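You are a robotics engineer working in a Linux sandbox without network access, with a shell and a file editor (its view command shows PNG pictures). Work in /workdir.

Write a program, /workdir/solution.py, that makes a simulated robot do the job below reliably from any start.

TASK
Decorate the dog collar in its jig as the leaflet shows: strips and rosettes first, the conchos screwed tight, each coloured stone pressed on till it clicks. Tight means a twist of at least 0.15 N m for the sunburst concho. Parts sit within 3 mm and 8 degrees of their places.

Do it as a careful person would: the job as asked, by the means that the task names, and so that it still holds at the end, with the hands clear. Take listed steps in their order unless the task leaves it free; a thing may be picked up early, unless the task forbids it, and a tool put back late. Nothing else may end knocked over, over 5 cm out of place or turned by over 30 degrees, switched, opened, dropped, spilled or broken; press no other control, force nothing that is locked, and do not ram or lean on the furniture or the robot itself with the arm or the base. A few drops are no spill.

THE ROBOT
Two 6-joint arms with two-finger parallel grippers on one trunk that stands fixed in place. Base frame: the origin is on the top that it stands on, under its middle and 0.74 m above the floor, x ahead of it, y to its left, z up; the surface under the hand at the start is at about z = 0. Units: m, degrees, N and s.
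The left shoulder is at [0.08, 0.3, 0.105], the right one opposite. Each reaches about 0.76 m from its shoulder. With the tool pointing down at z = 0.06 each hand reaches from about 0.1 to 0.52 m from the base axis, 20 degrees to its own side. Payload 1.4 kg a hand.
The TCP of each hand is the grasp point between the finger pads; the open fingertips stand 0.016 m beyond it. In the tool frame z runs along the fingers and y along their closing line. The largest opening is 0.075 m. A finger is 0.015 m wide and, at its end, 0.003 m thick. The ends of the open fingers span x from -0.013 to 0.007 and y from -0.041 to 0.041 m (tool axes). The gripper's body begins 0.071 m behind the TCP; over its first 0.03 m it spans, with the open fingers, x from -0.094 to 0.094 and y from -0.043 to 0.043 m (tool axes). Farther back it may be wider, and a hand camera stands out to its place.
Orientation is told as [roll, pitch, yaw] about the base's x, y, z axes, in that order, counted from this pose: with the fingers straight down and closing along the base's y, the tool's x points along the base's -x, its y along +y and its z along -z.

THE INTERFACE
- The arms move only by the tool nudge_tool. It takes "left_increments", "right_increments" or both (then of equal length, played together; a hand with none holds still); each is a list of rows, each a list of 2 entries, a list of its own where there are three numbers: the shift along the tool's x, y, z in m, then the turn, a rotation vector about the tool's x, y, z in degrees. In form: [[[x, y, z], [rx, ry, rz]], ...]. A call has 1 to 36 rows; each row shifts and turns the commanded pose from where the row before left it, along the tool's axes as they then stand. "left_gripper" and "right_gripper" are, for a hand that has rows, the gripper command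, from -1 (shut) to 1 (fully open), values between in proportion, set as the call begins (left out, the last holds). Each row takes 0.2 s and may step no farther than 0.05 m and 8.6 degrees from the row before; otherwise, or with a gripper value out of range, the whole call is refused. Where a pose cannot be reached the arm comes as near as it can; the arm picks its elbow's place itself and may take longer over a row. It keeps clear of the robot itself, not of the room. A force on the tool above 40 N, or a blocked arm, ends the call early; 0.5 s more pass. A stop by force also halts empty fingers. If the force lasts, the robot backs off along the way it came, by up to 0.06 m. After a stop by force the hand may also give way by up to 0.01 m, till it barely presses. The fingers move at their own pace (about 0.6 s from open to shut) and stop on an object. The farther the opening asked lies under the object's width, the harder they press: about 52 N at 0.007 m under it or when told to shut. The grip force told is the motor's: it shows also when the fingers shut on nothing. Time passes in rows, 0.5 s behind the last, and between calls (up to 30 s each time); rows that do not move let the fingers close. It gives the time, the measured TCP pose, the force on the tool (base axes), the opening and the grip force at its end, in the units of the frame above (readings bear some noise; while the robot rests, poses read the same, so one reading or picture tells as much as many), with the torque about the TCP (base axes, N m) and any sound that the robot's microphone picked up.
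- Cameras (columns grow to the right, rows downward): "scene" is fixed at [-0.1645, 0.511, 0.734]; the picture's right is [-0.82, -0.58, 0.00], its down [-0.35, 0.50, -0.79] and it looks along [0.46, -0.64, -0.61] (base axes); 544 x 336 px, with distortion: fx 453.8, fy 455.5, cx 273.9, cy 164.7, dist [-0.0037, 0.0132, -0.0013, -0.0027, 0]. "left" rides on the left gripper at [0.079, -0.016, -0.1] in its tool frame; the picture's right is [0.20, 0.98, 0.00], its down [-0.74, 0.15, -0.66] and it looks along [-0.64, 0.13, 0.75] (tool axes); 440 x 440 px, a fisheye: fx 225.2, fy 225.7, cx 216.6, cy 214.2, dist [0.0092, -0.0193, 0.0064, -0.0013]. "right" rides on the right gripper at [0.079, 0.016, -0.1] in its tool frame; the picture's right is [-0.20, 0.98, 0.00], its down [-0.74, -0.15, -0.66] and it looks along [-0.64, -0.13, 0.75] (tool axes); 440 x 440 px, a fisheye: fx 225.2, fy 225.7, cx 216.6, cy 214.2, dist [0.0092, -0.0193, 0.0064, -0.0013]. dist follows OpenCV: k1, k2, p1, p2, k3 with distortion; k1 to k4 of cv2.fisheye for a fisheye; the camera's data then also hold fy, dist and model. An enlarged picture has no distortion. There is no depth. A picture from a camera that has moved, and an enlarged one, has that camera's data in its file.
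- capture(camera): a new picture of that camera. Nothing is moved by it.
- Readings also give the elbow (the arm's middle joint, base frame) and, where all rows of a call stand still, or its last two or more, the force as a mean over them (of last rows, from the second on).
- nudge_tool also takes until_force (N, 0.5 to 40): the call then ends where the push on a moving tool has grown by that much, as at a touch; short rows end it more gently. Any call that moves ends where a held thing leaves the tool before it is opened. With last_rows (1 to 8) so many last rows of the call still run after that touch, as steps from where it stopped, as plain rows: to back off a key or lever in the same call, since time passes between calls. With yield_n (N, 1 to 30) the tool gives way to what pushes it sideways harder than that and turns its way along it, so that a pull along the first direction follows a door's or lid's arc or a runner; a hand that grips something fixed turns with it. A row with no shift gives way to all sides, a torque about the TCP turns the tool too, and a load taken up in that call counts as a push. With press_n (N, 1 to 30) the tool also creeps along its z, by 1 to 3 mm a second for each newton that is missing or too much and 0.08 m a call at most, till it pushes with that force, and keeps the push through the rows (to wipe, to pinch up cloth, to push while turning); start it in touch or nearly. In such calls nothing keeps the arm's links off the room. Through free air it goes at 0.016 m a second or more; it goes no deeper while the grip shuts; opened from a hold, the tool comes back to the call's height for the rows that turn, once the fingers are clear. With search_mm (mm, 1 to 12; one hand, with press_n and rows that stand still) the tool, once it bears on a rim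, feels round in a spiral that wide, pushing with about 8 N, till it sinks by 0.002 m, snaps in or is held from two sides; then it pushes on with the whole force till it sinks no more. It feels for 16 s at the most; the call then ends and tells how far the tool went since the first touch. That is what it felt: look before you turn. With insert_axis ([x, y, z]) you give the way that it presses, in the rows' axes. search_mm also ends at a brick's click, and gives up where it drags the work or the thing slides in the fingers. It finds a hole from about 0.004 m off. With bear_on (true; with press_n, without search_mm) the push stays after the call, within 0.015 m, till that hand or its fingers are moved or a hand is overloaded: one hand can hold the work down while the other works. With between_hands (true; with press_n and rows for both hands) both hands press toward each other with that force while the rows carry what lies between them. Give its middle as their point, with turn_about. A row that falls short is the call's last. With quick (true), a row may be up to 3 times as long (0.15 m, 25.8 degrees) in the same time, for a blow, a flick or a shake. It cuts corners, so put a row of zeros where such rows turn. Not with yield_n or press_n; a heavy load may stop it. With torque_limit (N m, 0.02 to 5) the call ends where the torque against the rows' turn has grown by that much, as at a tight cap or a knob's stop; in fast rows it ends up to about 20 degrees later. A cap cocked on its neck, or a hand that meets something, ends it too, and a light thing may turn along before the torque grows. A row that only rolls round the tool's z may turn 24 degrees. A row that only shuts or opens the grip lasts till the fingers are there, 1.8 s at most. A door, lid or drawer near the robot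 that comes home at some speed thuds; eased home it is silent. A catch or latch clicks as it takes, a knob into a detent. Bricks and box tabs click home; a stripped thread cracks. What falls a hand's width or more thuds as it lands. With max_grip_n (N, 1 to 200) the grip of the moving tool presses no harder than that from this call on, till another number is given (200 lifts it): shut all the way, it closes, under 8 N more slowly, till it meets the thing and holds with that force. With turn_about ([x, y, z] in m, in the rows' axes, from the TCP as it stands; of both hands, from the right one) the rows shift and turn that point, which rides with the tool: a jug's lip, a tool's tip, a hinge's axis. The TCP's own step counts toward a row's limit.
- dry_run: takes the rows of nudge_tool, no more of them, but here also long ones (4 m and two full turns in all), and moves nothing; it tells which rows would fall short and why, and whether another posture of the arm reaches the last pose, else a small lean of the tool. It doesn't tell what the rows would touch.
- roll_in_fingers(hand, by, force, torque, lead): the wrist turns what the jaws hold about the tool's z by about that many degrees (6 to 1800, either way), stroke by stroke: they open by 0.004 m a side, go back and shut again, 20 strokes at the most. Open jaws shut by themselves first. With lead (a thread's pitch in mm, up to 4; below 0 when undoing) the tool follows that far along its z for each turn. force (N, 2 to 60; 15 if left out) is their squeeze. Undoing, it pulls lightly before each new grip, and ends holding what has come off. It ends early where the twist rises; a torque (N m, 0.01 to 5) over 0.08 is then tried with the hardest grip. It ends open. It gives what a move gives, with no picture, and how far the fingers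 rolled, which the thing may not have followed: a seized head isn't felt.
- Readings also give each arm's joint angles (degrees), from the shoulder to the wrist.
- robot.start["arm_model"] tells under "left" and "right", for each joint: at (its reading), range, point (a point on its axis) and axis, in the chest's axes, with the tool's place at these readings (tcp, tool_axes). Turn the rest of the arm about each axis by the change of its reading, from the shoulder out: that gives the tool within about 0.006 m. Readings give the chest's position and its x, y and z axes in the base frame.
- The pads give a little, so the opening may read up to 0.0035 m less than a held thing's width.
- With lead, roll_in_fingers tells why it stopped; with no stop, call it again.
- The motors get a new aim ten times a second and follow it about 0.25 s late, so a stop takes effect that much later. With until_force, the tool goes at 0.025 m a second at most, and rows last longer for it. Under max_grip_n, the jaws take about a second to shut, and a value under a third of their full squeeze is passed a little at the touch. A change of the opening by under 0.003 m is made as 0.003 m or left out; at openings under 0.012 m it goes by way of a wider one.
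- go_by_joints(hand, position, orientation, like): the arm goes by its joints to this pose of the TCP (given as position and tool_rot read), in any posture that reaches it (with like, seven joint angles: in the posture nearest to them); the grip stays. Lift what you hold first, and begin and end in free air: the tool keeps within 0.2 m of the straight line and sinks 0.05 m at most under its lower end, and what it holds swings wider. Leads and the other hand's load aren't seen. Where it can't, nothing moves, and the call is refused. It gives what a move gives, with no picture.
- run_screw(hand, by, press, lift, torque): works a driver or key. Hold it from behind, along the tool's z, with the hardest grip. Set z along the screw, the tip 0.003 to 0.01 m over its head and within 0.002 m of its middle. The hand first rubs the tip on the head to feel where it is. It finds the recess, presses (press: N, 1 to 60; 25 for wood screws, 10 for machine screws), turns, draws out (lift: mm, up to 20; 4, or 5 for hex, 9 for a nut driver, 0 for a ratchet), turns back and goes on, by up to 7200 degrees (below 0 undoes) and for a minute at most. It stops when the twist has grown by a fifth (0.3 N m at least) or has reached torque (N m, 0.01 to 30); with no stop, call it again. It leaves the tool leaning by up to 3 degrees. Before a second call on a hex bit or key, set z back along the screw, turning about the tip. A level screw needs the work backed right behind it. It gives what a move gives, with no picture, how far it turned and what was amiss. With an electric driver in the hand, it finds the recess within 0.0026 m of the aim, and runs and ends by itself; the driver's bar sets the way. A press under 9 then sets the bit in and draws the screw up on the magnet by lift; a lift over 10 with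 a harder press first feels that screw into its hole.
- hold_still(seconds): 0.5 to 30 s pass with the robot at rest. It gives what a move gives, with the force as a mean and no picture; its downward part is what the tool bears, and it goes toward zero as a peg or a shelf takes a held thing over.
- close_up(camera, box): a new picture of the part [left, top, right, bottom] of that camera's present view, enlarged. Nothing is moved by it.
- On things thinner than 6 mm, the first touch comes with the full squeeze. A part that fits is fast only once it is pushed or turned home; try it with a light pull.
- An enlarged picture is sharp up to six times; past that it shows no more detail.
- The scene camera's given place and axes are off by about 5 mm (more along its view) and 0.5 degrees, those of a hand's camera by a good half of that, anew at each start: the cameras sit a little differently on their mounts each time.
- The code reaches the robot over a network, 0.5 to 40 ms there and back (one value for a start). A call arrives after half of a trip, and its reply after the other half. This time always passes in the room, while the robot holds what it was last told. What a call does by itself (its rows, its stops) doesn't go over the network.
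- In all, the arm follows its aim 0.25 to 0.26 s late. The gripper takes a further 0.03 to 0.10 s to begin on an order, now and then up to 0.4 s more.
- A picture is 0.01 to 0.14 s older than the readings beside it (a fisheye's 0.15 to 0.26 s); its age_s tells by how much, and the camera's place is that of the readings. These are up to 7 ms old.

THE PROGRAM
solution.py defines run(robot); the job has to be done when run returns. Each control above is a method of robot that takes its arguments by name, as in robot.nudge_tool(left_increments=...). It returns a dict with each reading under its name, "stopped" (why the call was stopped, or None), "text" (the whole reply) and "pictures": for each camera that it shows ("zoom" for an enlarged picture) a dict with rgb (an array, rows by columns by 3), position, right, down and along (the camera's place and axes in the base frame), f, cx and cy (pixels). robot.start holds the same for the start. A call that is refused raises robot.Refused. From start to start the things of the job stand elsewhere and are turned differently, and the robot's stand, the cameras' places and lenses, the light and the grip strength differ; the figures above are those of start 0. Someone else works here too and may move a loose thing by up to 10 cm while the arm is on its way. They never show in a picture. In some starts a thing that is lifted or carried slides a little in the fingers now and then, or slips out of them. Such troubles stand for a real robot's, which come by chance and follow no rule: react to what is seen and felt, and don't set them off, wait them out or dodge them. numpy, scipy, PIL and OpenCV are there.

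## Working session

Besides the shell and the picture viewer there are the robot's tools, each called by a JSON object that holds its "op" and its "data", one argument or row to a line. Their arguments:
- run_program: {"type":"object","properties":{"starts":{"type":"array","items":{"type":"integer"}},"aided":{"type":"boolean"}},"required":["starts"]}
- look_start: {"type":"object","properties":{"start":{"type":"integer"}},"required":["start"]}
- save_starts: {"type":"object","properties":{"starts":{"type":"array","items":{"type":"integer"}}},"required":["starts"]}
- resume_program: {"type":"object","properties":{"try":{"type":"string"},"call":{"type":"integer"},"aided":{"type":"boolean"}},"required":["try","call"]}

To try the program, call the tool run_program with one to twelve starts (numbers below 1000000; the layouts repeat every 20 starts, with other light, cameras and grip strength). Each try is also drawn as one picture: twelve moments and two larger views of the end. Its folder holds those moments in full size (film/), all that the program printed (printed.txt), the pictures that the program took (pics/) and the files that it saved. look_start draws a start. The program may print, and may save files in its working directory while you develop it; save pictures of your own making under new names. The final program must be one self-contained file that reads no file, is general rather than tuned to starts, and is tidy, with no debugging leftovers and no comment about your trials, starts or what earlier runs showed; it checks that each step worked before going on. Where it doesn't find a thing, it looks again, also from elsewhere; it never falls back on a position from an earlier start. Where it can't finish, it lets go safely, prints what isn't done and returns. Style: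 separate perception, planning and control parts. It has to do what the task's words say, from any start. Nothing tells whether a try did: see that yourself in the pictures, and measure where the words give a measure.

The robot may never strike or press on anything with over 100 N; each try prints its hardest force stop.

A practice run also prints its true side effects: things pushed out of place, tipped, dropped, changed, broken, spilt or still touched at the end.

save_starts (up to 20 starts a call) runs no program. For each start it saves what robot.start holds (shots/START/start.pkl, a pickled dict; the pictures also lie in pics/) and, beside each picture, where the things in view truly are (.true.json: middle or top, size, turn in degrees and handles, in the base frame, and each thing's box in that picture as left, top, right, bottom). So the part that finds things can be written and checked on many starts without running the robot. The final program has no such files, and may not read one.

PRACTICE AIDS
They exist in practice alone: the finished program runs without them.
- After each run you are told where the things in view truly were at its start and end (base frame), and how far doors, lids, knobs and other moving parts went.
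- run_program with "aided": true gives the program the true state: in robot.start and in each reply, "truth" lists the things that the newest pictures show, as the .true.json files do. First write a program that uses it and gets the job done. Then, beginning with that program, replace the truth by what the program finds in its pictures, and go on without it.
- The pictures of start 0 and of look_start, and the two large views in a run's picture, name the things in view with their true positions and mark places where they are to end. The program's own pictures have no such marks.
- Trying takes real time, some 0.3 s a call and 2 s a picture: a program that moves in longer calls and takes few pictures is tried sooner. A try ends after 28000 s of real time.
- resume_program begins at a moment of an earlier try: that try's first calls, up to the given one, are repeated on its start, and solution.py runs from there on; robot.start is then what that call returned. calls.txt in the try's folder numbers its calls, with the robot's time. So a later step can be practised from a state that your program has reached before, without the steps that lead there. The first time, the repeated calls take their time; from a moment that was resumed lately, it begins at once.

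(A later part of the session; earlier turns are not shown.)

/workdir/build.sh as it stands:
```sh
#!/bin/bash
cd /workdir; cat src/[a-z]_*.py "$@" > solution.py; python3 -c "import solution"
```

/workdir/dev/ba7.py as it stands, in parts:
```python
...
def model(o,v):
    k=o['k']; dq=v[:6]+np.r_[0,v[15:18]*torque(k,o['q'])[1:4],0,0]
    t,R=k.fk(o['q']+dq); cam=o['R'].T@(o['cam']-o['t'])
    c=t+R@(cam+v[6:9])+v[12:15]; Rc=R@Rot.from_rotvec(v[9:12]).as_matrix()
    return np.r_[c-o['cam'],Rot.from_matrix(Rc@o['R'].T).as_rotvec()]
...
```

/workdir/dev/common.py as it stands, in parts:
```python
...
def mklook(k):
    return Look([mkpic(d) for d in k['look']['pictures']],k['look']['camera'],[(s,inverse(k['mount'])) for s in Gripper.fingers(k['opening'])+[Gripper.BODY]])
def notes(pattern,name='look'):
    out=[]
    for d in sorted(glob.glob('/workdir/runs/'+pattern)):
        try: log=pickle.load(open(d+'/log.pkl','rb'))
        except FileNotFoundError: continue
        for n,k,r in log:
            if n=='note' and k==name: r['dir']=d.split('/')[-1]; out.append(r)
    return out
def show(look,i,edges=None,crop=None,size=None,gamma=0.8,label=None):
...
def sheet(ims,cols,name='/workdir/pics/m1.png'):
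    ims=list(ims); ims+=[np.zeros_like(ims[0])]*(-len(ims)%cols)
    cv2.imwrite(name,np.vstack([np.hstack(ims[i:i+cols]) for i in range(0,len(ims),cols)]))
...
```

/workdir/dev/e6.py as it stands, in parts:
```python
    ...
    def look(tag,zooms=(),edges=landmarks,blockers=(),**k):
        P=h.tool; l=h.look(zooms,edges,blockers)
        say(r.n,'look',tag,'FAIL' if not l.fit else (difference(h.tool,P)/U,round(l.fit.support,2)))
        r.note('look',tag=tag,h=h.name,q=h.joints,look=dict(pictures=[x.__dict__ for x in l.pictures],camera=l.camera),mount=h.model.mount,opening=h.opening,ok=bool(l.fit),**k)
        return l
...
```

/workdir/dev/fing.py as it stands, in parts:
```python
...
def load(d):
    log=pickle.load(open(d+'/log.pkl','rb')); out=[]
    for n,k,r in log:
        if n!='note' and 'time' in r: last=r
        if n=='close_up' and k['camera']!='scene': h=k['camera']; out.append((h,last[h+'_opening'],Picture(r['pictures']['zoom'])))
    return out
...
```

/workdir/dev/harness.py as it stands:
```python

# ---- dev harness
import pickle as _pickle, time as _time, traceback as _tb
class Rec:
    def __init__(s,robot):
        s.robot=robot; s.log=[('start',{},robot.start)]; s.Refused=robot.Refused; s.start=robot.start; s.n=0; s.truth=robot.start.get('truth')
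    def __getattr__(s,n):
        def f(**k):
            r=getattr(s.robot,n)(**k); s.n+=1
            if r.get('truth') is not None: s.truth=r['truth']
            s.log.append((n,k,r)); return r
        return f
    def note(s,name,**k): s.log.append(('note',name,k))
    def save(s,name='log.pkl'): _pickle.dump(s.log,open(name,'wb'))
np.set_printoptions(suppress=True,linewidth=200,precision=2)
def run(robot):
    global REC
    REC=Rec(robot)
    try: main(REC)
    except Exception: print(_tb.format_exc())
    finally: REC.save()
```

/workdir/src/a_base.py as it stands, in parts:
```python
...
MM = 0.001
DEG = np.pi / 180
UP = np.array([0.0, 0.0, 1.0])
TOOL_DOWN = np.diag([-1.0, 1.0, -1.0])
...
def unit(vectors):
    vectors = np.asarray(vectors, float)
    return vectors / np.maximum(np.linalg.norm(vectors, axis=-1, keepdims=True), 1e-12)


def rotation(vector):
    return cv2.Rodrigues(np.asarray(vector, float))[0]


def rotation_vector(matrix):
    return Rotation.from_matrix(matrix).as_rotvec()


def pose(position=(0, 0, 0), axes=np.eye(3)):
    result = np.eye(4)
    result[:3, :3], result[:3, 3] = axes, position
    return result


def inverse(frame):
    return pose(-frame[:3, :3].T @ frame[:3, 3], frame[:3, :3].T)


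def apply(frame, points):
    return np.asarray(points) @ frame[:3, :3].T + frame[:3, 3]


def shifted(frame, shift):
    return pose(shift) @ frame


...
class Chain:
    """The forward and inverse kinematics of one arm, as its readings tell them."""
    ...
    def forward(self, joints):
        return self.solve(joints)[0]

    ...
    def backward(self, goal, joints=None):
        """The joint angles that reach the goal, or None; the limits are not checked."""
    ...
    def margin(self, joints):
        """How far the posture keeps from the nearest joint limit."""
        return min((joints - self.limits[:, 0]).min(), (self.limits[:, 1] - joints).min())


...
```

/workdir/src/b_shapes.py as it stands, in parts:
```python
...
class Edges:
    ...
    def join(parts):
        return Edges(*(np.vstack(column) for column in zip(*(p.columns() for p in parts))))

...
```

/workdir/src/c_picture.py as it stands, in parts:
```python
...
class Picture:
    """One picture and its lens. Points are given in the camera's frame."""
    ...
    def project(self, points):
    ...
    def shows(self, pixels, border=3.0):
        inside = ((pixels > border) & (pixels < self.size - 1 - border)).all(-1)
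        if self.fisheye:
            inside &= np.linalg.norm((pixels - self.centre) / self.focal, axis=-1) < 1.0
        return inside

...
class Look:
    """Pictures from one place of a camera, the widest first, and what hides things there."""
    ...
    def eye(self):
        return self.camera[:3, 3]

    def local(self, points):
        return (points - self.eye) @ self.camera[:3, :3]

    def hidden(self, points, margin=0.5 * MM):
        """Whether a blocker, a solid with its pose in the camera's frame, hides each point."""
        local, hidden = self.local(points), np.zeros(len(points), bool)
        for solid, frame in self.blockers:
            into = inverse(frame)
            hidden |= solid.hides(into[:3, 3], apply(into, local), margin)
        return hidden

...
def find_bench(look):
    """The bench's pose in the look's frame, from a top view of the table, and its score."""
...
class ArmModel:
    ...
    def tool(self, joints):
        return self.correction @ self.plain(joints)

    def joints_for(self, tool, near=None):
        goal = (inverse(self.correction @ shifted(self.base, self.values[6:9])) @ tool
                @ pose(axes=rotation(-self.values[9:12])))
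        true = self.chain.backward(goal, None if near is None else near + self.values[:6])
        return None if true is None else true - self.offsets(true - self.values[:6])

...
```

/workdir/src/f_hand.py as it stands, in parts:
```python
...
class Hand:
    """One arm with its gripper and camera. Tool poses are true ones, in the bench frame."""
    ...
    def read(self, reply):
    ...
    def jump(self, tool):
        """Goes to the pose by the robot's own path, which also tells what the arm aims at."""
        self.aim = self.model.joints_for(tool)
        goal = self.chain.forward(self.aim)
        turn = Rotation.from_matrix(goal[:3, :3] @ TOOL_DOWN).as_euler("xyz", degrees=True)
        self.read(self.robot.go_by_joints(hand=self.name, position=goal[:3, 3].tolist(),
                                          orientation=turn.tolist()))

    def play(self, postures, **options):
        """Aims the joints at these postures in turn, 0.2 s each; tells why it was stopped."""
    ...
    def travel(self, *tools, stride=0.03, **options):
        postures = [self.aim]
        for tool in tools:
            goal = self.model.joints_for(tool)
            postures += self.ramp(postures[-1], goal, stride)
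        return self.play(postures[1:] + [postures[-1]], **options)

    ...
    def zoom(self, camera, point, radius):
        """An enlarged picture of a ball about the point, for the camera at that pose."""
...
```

View /workdir/pics/m1.png

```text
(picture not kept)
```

```bash
cd /workdir; cat > dev/v2.py <<'E'
exec(open('/workdir/dev/common.py').read())
N=notes('010*')+notes('014*'); print([(i,k['dir'],k['tag'],k['h']) for i,k in enumerate(N) if k['tag'] in('survey',)])
ims=[show(mklook(k),0,size=660,gamma=0.7,label=k['dir']+k['h']) for k in N if k['tag']=='survey'][:4]
sheet(ims,2)
E
python3 dev/v2.py; python3 -c "
import cv2
a=cv2.imread('/workdir/shots/6/pics/000_scene.png'); cv2.imwrite('/workdir/pics/m2.png',cv2.resize(a,None,fx=2.5,fy=2.5,interpolation=cv2.INTER_CUBIC))"; ls shots/6/pics
```

```text
[(0, '010_start26', 'survey', 'right'), (16, '010_start26', 'survey', 'left'), (31, '010_start33', 'survey', 'right'), (45, '010_start33', 'survey', 'left'), (62, '014_start2', 'survey', 'right'), (102, '014_start20', 'survey', 'right')]
000_left.json
000_left.png
000_left.true.json
000_right.json
000_right.png
000_right.true.json
000_scene.json
000_scene.png
000_scene.true.json
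```

View /workdir/pics/m1.png

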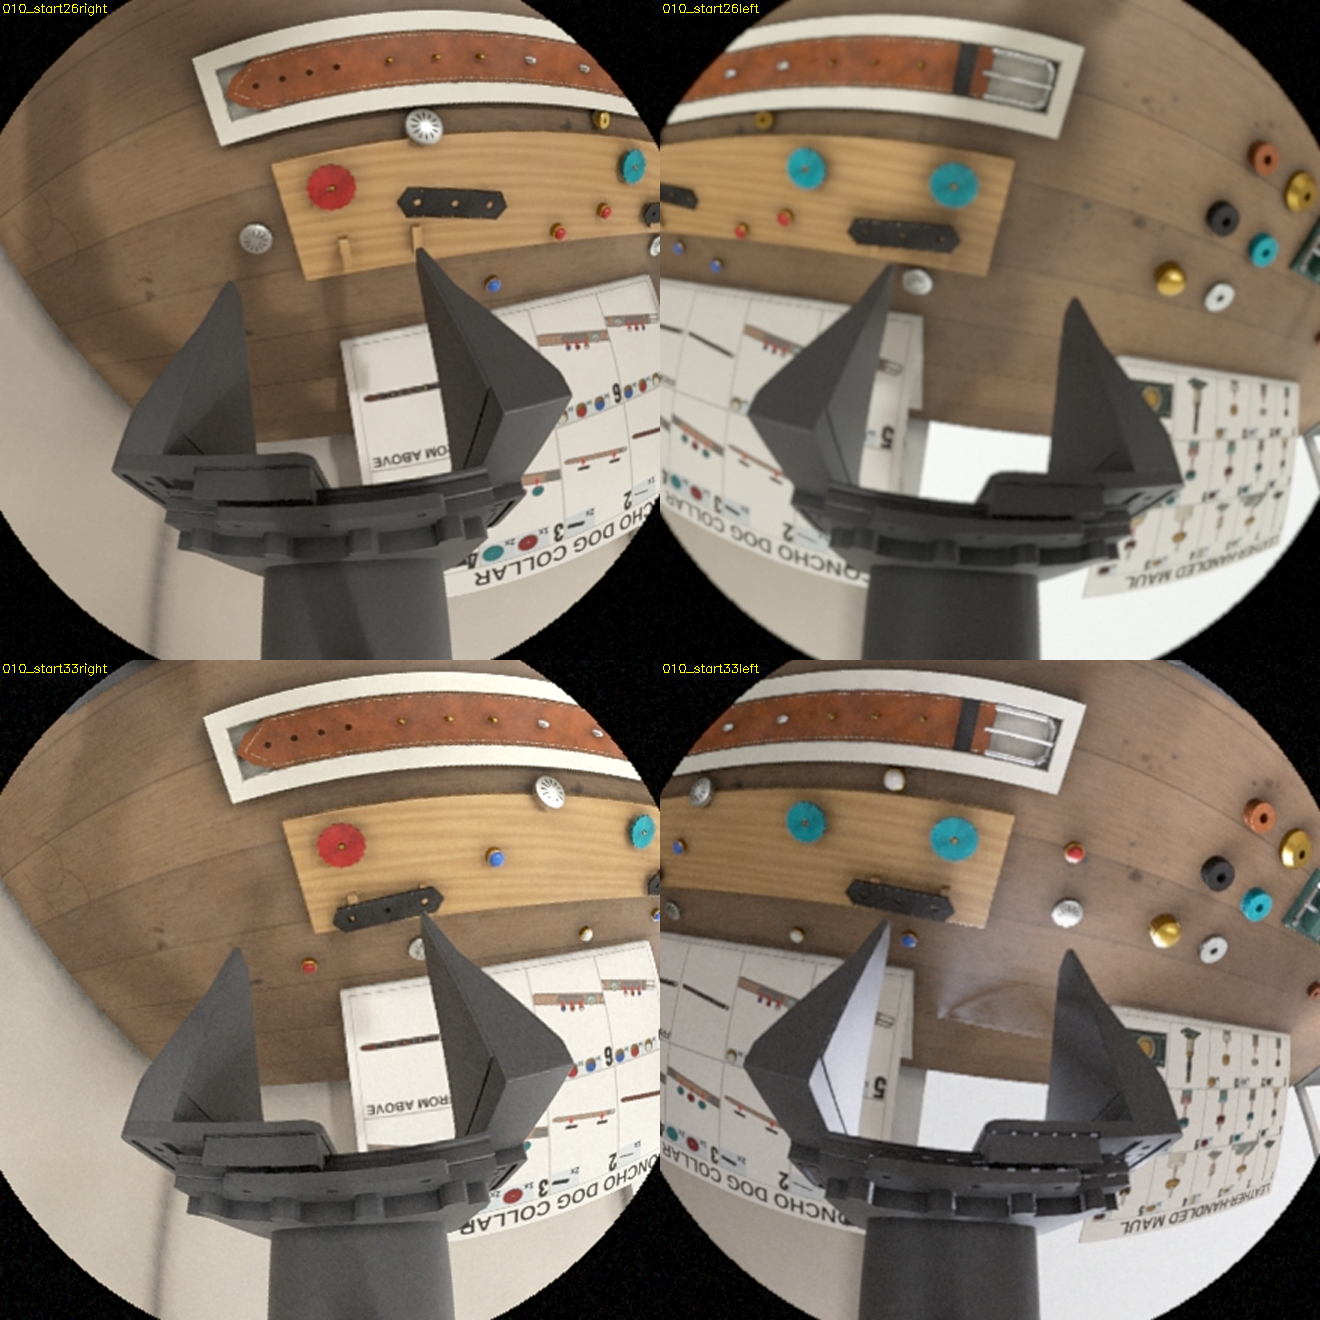

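View /workdir/pics/m2.png

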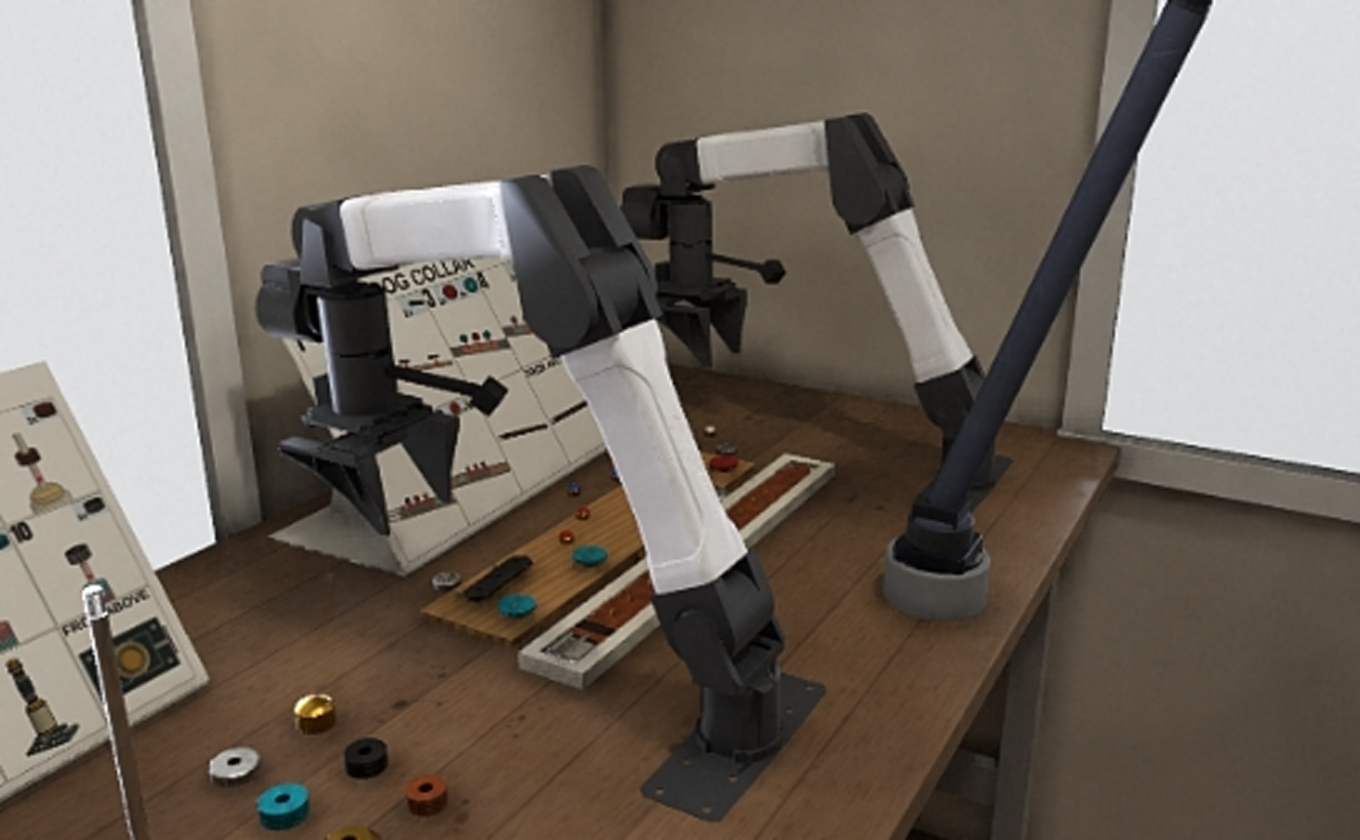

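```bash
cd /workdir; cat > dev/k1.py <<'E'
exec(open('/workdir/dev/common.py').read())
S=pickle.load(open('/workdir/shots/0/start.pkl','rb')); c=Chain(S,'right')
print(c.limits/DEG, c.points, c.axes)
def down(p,yaw=0,pitch=0): return pose(p,rotation(UP*yaw*DEG)@rotation([0,-pitch*DEG,0])@TOOL_DOWN)
for z in (0.035,0.08,0.14,0.2,0.25):
  print('z',z)
  for yaw in (0,45,90,110):
    row=[]
    for r in np.arange(0.04,0.58,0.02):
        q=c.backward(down([0.06+r,-0.3,z],yaw)); row.append('  .' if q is None else '%3d'%(c.margin(q)/DEG))
    print(yaw,'\t',' '.join(row))
print('\t',' '.join('%3d'%(r*100+.5) for r in np.arange(0.04,0.58,0.02)))
for r in (0.1,0.13,0.2,0.3,0.4,0.44): print(r,c.backward(down([0.06+r,-0.3,0.035]))/DEG)
E
python3 dev/k1.py; python3 - <<'E'
import pickle,glob
for d in sorted(glob.glob('/workdir/runs/*')):
    try: log=pickle.load(open(d+'/log.pkl','rb'))
    except Exception: continue
    for a,k,r in log:
        if a=='dry_run': print(d,r); raise SystemExit
E
grep -E "turn|tighten" runs/014_start20/verbose.txt | tail -52 | cut -c1-110
```

```text
[[-148.  173.]
 [ -88.  118.]
 [   2.  175.]
 [ -88.   88.]
 [   2.  178.]
 [-118.  118.]] [[ 0.06 -0.3   0.06]
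 [ 0.08 -0.3   0.1 ]
 [ 0.2  -0.3   0.34]
 [ 0.45 -0.3   0.36]
 [ 0.49 -0.3   0.28]
 [ 0.45 -0.3   0.25]] [[ 0.    0.    1.  ]
 [-0.01  1.    0.  ]
 [-0.01  1.    0.  ]
 [-0.01  1.    0.  ]
 [-1.   -0.01  0.02]
 [-0.02  0.01 -1.  ]]
z 0.035
0 	  15  19  23  26  29  30  32  33  33  33  33  32  31  30  28  26  24  21  18  14   8  -1   .   .   .   .   .
45 	  13  18  21  25  27  30  31  32  33  33  33  32  32  30  29  27  25  23  20  16  12   5   .   .   .   .   .
90 	   8  12  16  20  24  26  29  30  32  33  33  33  33  32  31  30  28  26  24  21  18  14   9   0   .   .   .
110 	   5   9  13  17  21  24  23  22  20  19  18  17  16  16  15  15  14  14  14  13  13  13  13   7  -4   .   .
z 0.08
0 	   5   9  12  15  17  19  20  21  22  22  22  22  21  20  18  17  14  11   8   3  -5   .   .   .   .   .   .
45 	   3   7  11  14  16  18  20  21  22  22  22  22  21  21  19  18  16  13  10   6   0   .   .   .   .   .   .
90 	   0   3   6   9  12  15  17  19  20  21  22  22  22  22  21  20  18  17  14  12   8   3  -3   .   .   .   .
110 	  -2   0   3   7  10  13  16  18  19  19  18  17  16  16  15  15  14  14  14  13  11   7   2  -7   .   .   .
z 0.14
0 	  -6  -3   0   1   4   5   7   8   8   9   9   8   7   6   5   3   0  -3  -9   .   .   .   .   .   .   .   .
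45 	  -7  -4  -1   0   3   4   6   7   8   8   9   8   8   7   6   4   2  -1  -5 -13   .   .   .   .   .   .   .
90 	 -10  -8  -5  -2   0   2   4   5   7   8   8   9   9   8   7   6   5   3   0  -3  -8   .   .   .   .   .   .
110 	 -12 -10  -7  -4  -1   0   2   4   6   7   8   8   9   9   8   7   6   4   2   0  -4 -10   .   .   .   .   .
z 0.2
0 	 -17 -14 -12 -10  -8  -7  -6  -5  -4  -4  -4  -5  -6  -8 -10 -14 -20   .   .   .   .   .   .   .   .   .   .
45 	 -18 -15 -13 -11  -9  -7  -6  -5  -5  -4  -4  -5  -5  -7  -9 -11 -16 -28   .   .   .   .   .   .   .   .   .
90 	 -20 -18 -16 -14 -12 -10  -8  -7  -6  -5  -4  -4  -4  -5  -6  -8 -10 -13 -19   .   .   .   .   .   .   .   .
110 	 -22 -20 -18 -16 -13 -11  -9  -8  -6  -5  -5  -4  -4  -5  -5  -6  -8 -11 -14 -21   .   .   .   .   .   .   .
z 0.25
0 	 -26 -24 -22 -21 -19 -18 -17 -17 -17 -17 -18 -19 -21 -25   .   .   .   .   .   .   .   .   .   .   .   .   .
45 	 -27 -25 -23 -21 -20 -19 -18 -17 -17 -17 -17 -18 -20 -22 -27   .   .   .   .   .   .   .   .   .   .   .   .
90 	 -29 -28 -26 -24 -22 -20 -19 -18 -17 -17 -17 -17 -18 -19 -21 -24 -34   .   .   .   .   .   .   .   .   .   .
110 	 -31 -29 -27 -25 -23 -22 -20 -19 -18 -17 -17 -17 -17 -18 -19 -22 -26   .   .   .   .   .   .   .   .   .   .
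	   4   6   8  10  12  14  16  18  20  22  24  26  28  30  32  34  36  38  40  42  44  46  48  50  52  54  56
0.1 [  0.   -26.98 145.59  61.39  90.     0.  ]
0.13 [  0.   -18.89 140.94  57.95  90.    -0.  ]
0.2 [ -0.    -2.25 127.69  54.56  90.    -0.  ]
0.3 [ -0.    18.7  103.43  57.88  90.    -0.  ]
0.4 [-0.   41.06 69.19 69.76 90.   -0.  ]
0.44 [-0.   53.48 47.23 79.3  90.   -0.  ]
/workdir/runs/006_start24 {'stopped': None, 'text': 'every row is in reach', 'every row is in reach': '', 'truth': [{'name': 'leather overlay strip', 'centre': [0.397, 0.115, 0.018], 'size': [0.098, 0.026, 0.003], 'yaw': -90.0, 'tilt': 0, 'foot_top_z': [0.016, 0.019]}, {'name': 'leather overlay strip', 'centre': [0.354, -0.151, 0.01], 'size': [0.098, 0.026, 0.003], 'yaw': -97.0, 'tilt': 0, 'foot_top_z': [0.008, 0.011]}, {'name': 'leather rosette', 'centre': [0.325, 0.025, 0.018], 'size': [0.036, 0.036, 0.003], 'yaw': -90.0, 'tilt': 0, 'foot_top_z': [0.016, 0.019]}, {'name': 'leather rosette', 'centre': [0.325, -0.265, 0.018], 'size': [0.036, 0.036, 0.003], 'yaw': -90.0, 'tilt': 0, 'foot_top_z': [0.016, 0.019]}, {'name': 'leather rosette', 'centre': [0.325, 0.145, 0.018], 'size': [0.036, 0.036, 0.003], 'yaw': -90.0, 'tilt': 0, 'foot_top_z': [0.016, 0.019]}, {'name': 'sunburst concho', 'centre': [0.275, 0.232, 0.005], 'size': [0.027, 0.027, 0.011], 'yaw': 3.0, 'tilt': 0, 'foot_top_z': [0.0, 0.011]}, {'name': 'sunburst concho', 'centre': [0.455, -0.256, 0.005], 'size': [0.027, 0.027, 0.011], 'yaw': -155.0, 'tilt': 0, 'foot_top_z': [0.0, 0.011]}, {'name': 'sunburst concho', 'centre': [0.451, -0.32, 0.005], 'size': [0.027, 0.027, 0.011], 'yaw': -149.0, 'tilt': 0, 'foot_top_z': [0.0, 0.011]}, {'name': 'stone stud', 'centre': [0.36, -0.055, 0.014], 'size': [0.016, 0.016, 0.012], 'yaw': 130.0, 'tilt':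 0, 'foot_top_z': [0.008, 0.02]}, {'name': 'stone stud', 'centre': [0.444, 0.07, 0.006], 'size': [0.016, 0.016, 0.012], 'yaw': 74.0, 'tilt': 0, 'foot_top_z': [0.0, 0.012]}, {'name': 'stone stud', 'centre': [0.451, 0.032, 0.006], 'size': [0.016, 0.016, 0.012], 'yaw': -84.0, 'tilt': 0, 'foot_top_z': [0.0, 0.012]}, {'name': 'stone stud', 'centre': [0.434, -0.136, 0.006], 'size': [0.016, 0.016, 0.012], 'yaw': -174.0, 'tilt': 0, 'foot_top_z': [0.0, 0.012]}, {'name': 'stone stud', 'centre': [0.343, 0.239, 0.006], 'size': [0.016, 0.016, 0.012], 'yaw': -106.0, 'tilt': 0, 'foot_top_z': [0.0, 0.012]}, {'name': 'stone stud', 'centre': [0.152, -0.105, 0.006], 'size': [0.016, 0.016, 0.012], 'yaw': -76.0, 'tilt': 0, 'foot_top_z': [0.0, 0.012]}, {'name': 'leather handle ring', 'centre': [0.3, 0.445, 0.007], 'size': [0.034, 0.034, 0.014], 'yaw': -90.0, 'tilt': 0, 'foot_top_z': [0.0, 0.014]}, {'name': 'leather handle ring', 'centre': [0.29, 0.375, 0.007], 'size': [0.032, 0.032, 0.014], 'yaw': -90.0, 'tilt': 0, 'foot_top_z': [0.0, 0.014]}], 'pictures': {}}
   turn -25 lag 0.3 T 0.07 {'time': 539.2}
   turn -70 lag 0.02 T 0.06 {'time': 541.4}
   turn 65 lag 0.44 T 0.05 {'time': 560.9}
   turn 20 lag 0.07 T 0.07 {'time': 563.0}
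   turn -25 lag 0.11 T 0.01 {'time': 565.2}
   turn -70 lag 0.14 T 0.07 {'time': 567.3}
   turn 65 lag 0.37 T 0.07 {'time': 587.1}
   turn 20 lag 0.17 T 0.06 {'time': 589.3}
   turn -25 lag 0.45 T 0.02 {'time': 591.4}
   turn -70 lag 0.19 T 0.03 {'time': 593.6}
   turn 65 lag 0.73 T 0.05 {'time': 613.4}
   turn 20 lag 0.5 T 0.05 {'time': 615.5}
   turn -25 lag 0.16 T 0.09 {'time': 617.7}
   turn -70 lag -0.28 T 0.05 {'time': 619.8}
   turn 65 lag 0.64 T 0.08 {'time': 639.6}
   turn 20 lag 0.43 T 0.03 {'time': 641.8}
   turn -25 lag 0.52 T 0.05 {'time': 643.9}
   turn -70 lag 0.64 T 0.04 {'time': 646.1}
   turn 65 lag 0.75 T 0.03 {'time': 665.9}
   turn 20 lag 0.58 T 0.07 {'time': 668.0}
   turn -25 lag 1.0 T 0.06 {'time': 670.2}
   turn -70 lag 1.78 T 0.14 {'time': 672.3}
   tighten 108.5 lag 1.41 T [0.08, -0.02, 0.15] 52.0 None {'time': 690.4}
   tighten 107.0 lag 1.75 T [0.0, -0.01, 0.15] 51.9 None {'time': 691.5}
   tighten 105.5 lag 1.95 T [0.04, -0.03, 0.21] 52.2 None {'time': 692.7}
   tighten 104.0 lag 1.94 T [0.02, -0.04, 0.19] 52.1 None {'time': 693.8}
   tighten 102.5 lag 1.66 T [0.05, 0.02, 0.2] 51.9 None {'time': 694.9}
   tighten 101.0 lag 1.98 T [0.0, 0.0, 0.25] 51.8 None {'time': 696.1}
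   tighten 99.5 lag 1.95 T [-0.03, -0.03, 0.18] 52.1 None {'time': 697.2}
   tighten 98.0 lag 1.96 T [0.02, -0.05, 0.28] 51.9 None {'time': 698.4}
   tighten 96.5 lag 2.12 T [0.05, -0.03, 0.3] 52.0 None {'time': 699.5}
   tighten 95.0 lag 2.3 T [0.01, 0.01, 0.33] 51.7 None {'time': 700.6}
   tighten 93.5 lag 2.59 T [0.01, -0.01, 0.28] 52.3 None {'time': 701.8}
   tighten 92.0 lag 2.46 T [-0.05, 0.01, 0.32] 51.8 None {'time': 702.9}
   tighten 90.5 lag 2.93 T [-0.03, -0.04, 0.35] 52.4 None {'time': 704.1}
   tighten 89.0 lag 2.83 T [0.01, 0.0, 0.36] 52.0 None {'time': 705.2}
   tighten 87.5 lag 3.25 T [0.01, 0.02, 0.39] 52.1 None {'time': 706.3}
   tighten 86.0 lag 3.32 T [0.01, 0.0, 0.4] 51.7 None {'time': 707.5}
   tighten 84.5 lag 3.48 T [-0.02, 0.0, 0.41] 51.9 None {'time': 708.6}
   tighten 83.0 lag 3.72 T [-0.02, 0.01, 0.47] 51.6 None {'time': 709.8}
   tighten 81.5 lag 3.59 T [-0.01, 0.02, 0.46] 52.2 None {'time': 710.9}
   tighten 80.0 lag 3.62 T [0.01, -0.05, 0.5] 52.3 None {'time': 712.0}
   tighten 78.5 lag 3.95 T [0.02, -0.03, 0.49] 52.5 None {'time': 713.2}
   tighten 77.0 lag 4.13 T [-0.01, 0.0, 0.56] 51.8 None {'time': 714.3}
   tighten 75.5 lag 4.31 T [0.0, -0.01, 0.56] 52.0 None {'time': 715.5}
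   tighten 74.0 lag 4.41 T [-0.05, 0.02, 0.57] 52.1 None {'time': 716.6}
   tighten 72.5 lag 3.75 T [0.02, 0.01, 0.58] 52.1 None {'time': 717.7}
   tighten 71.0 lag 3.72 T [0.01, -0.02, 0.53] 51.9 None {'time': 718.9}
   tighten 69.5 lag 3.48 T [0.02, 0.0, 0.43] 51.9 None {'time': 720.0}
   tighten 68.0 lag 3.29 T [-0.04, -0.03, 0.4] 51.7 None {'time': 721.2}
   tighten 66.5 lag 3.09 T [0.01, -0.08, 0.36] 52.0 None {'time': 722.3}
   tighten 65.0 lag 2.97 T [0.03, -0.01, 0.33] 51.5 None {'time': 723.4}
```

```bash
cd /workdir; cat > dev/e8.py <<'E'
U=np.array([MM]*3+[DEG]*3)
def down(p,yaw=0,pitch=0): return pose(p,rotation(UP*yaw*DEG)@rotation([0,-pitch*DEG,0])@TOOL_DOWN)
def leant(h,tool):
    foot=apply(h.model.base,h.chain.points[0]); outward=unit((tool[:3,3]-foot)*[1,1,0])
    for lean in np.arange(0,60,3)*DEG:
        T=pose(tool[:3,3],rotation(lean*np.cross(outward,UP))@tool[:3,:3]); q=h.model.joints_for(T)
        if q is not None and h.chain.margin(q)>2*DEG: return T
def main(r):
    ros=sorted([t['centre'] for t in r.start['truth'] if 'rosette' in t['name']],key=lambda c:c[1])
    org=np.array([ros[0][0]-0.085,ros[0][1]+0.215,0]); r.note('org',org=org)
    p=Picture(r.start['pictures']['scene']); B,sc=find_bench(Look([p],p.stated_pose))
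    things=[t for t in r.start['truth'] if t['name'] in('stone stud','sunburst concho','leather rosette','leather overlay strip')]
    done=set(); out=[]
    for name,sg in (('right',-1),('left',1)):
        h=Hand(r,name,B); h.jump(shifted(h.tool,[-0.03,0,0.0]))
        views=[(x,y) for x,y in ((0.13,-0.24),(0.035,-0.24),(0.035,-0.08),(0.13,-0.08),(0.13,0.08),(0.035,0.08),(0.035,0.24),(0.13,0.24))[::-sg] if (apply(B,[x,y,0])[1]>0)==(sg>0)]
        for i,(x,y) in enumerate(views):
            h.travel(leant(h,down([x,y,0.15],0,3))); h.play([h.aim]*2)
            l=h.look(); cam=l.camera
            if i<2:
                pics=[h.zoom(h.model.mount,np.array([0,side*h.opening/2,3*MM]),0.026) for side in(-1,1)]
                r.note('fingers',h=name,pics=[x.__dict__ for x in pics],mount=h.model.mount,opening=h.opening)
            zs=[]
            for t in r.truth:
                if t['name'] not in('stone stud','sunburst concho','leather rosette','leather overlay strip'): continue
                c=np.array(t['centre'])-org; key=tuple(np.round(c[:2],2))
                if key in done or np.linalg.norm(c[:2]-cam[:2,3]-[0.1,0])>0.17 or l.hidden(c[None],0.012)[0] or not l.pictures[0].shows(l.pictures[0].project(l.local(c)),15): continue
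                done.add(key); l.pictures.append(h.zoom(cam,c,0.06 if 'strip' in t['name'] else 0.03)); zs.append(t)
            r.note('look',tag='survey',h=name,q=h.joints,look=dict(pictures=[x.__dict__ for x in l.pictures],camera=l.camera),mount=h.model.mount,opening=h.opening,ok=bool(l.fit),truth=r.truth,org=org,zoomed=zs,view=(x,y))
            out.append('%.2f'%l.fit.support if l.fit else 'FAIL')
        h.travel(leant(h,down(apply(inverse(B),[0.25,sg*0.30,0.14])*[1,0,1]+[0,min(0.42,apply(inverse(B),[0.25,sg*0.31,0])[1]),0])))
    print(*out,len(done))
    if abs(org[1]+0.2)<0.01:
        h=Hand(r,'right',np.eye(4)); h.read(r.hold_still(seconds=0.5)); h.jump(down([0.3,-0.3,0.1])); T0=h.chain.forward(h.aim)
        for yaw in (0,30,60,90):
            res=[]
            for x in (0.21,0.19,0.17,0.15,0.13,0.11):
                s=inverse(T0)@down([x,-0.3,0.035],yaw); t=r.dry_run(right_increments=[[s[:3,3].tolist(),(rotation_vector(s[:3,:3])/DEG).tolist()]])['text']; res.append((x,t))
            r.note('dry',yaw=yaw,res=res)
E
./build.sh dev/e8.py dev/harness.py
```

```text
(no output)
```

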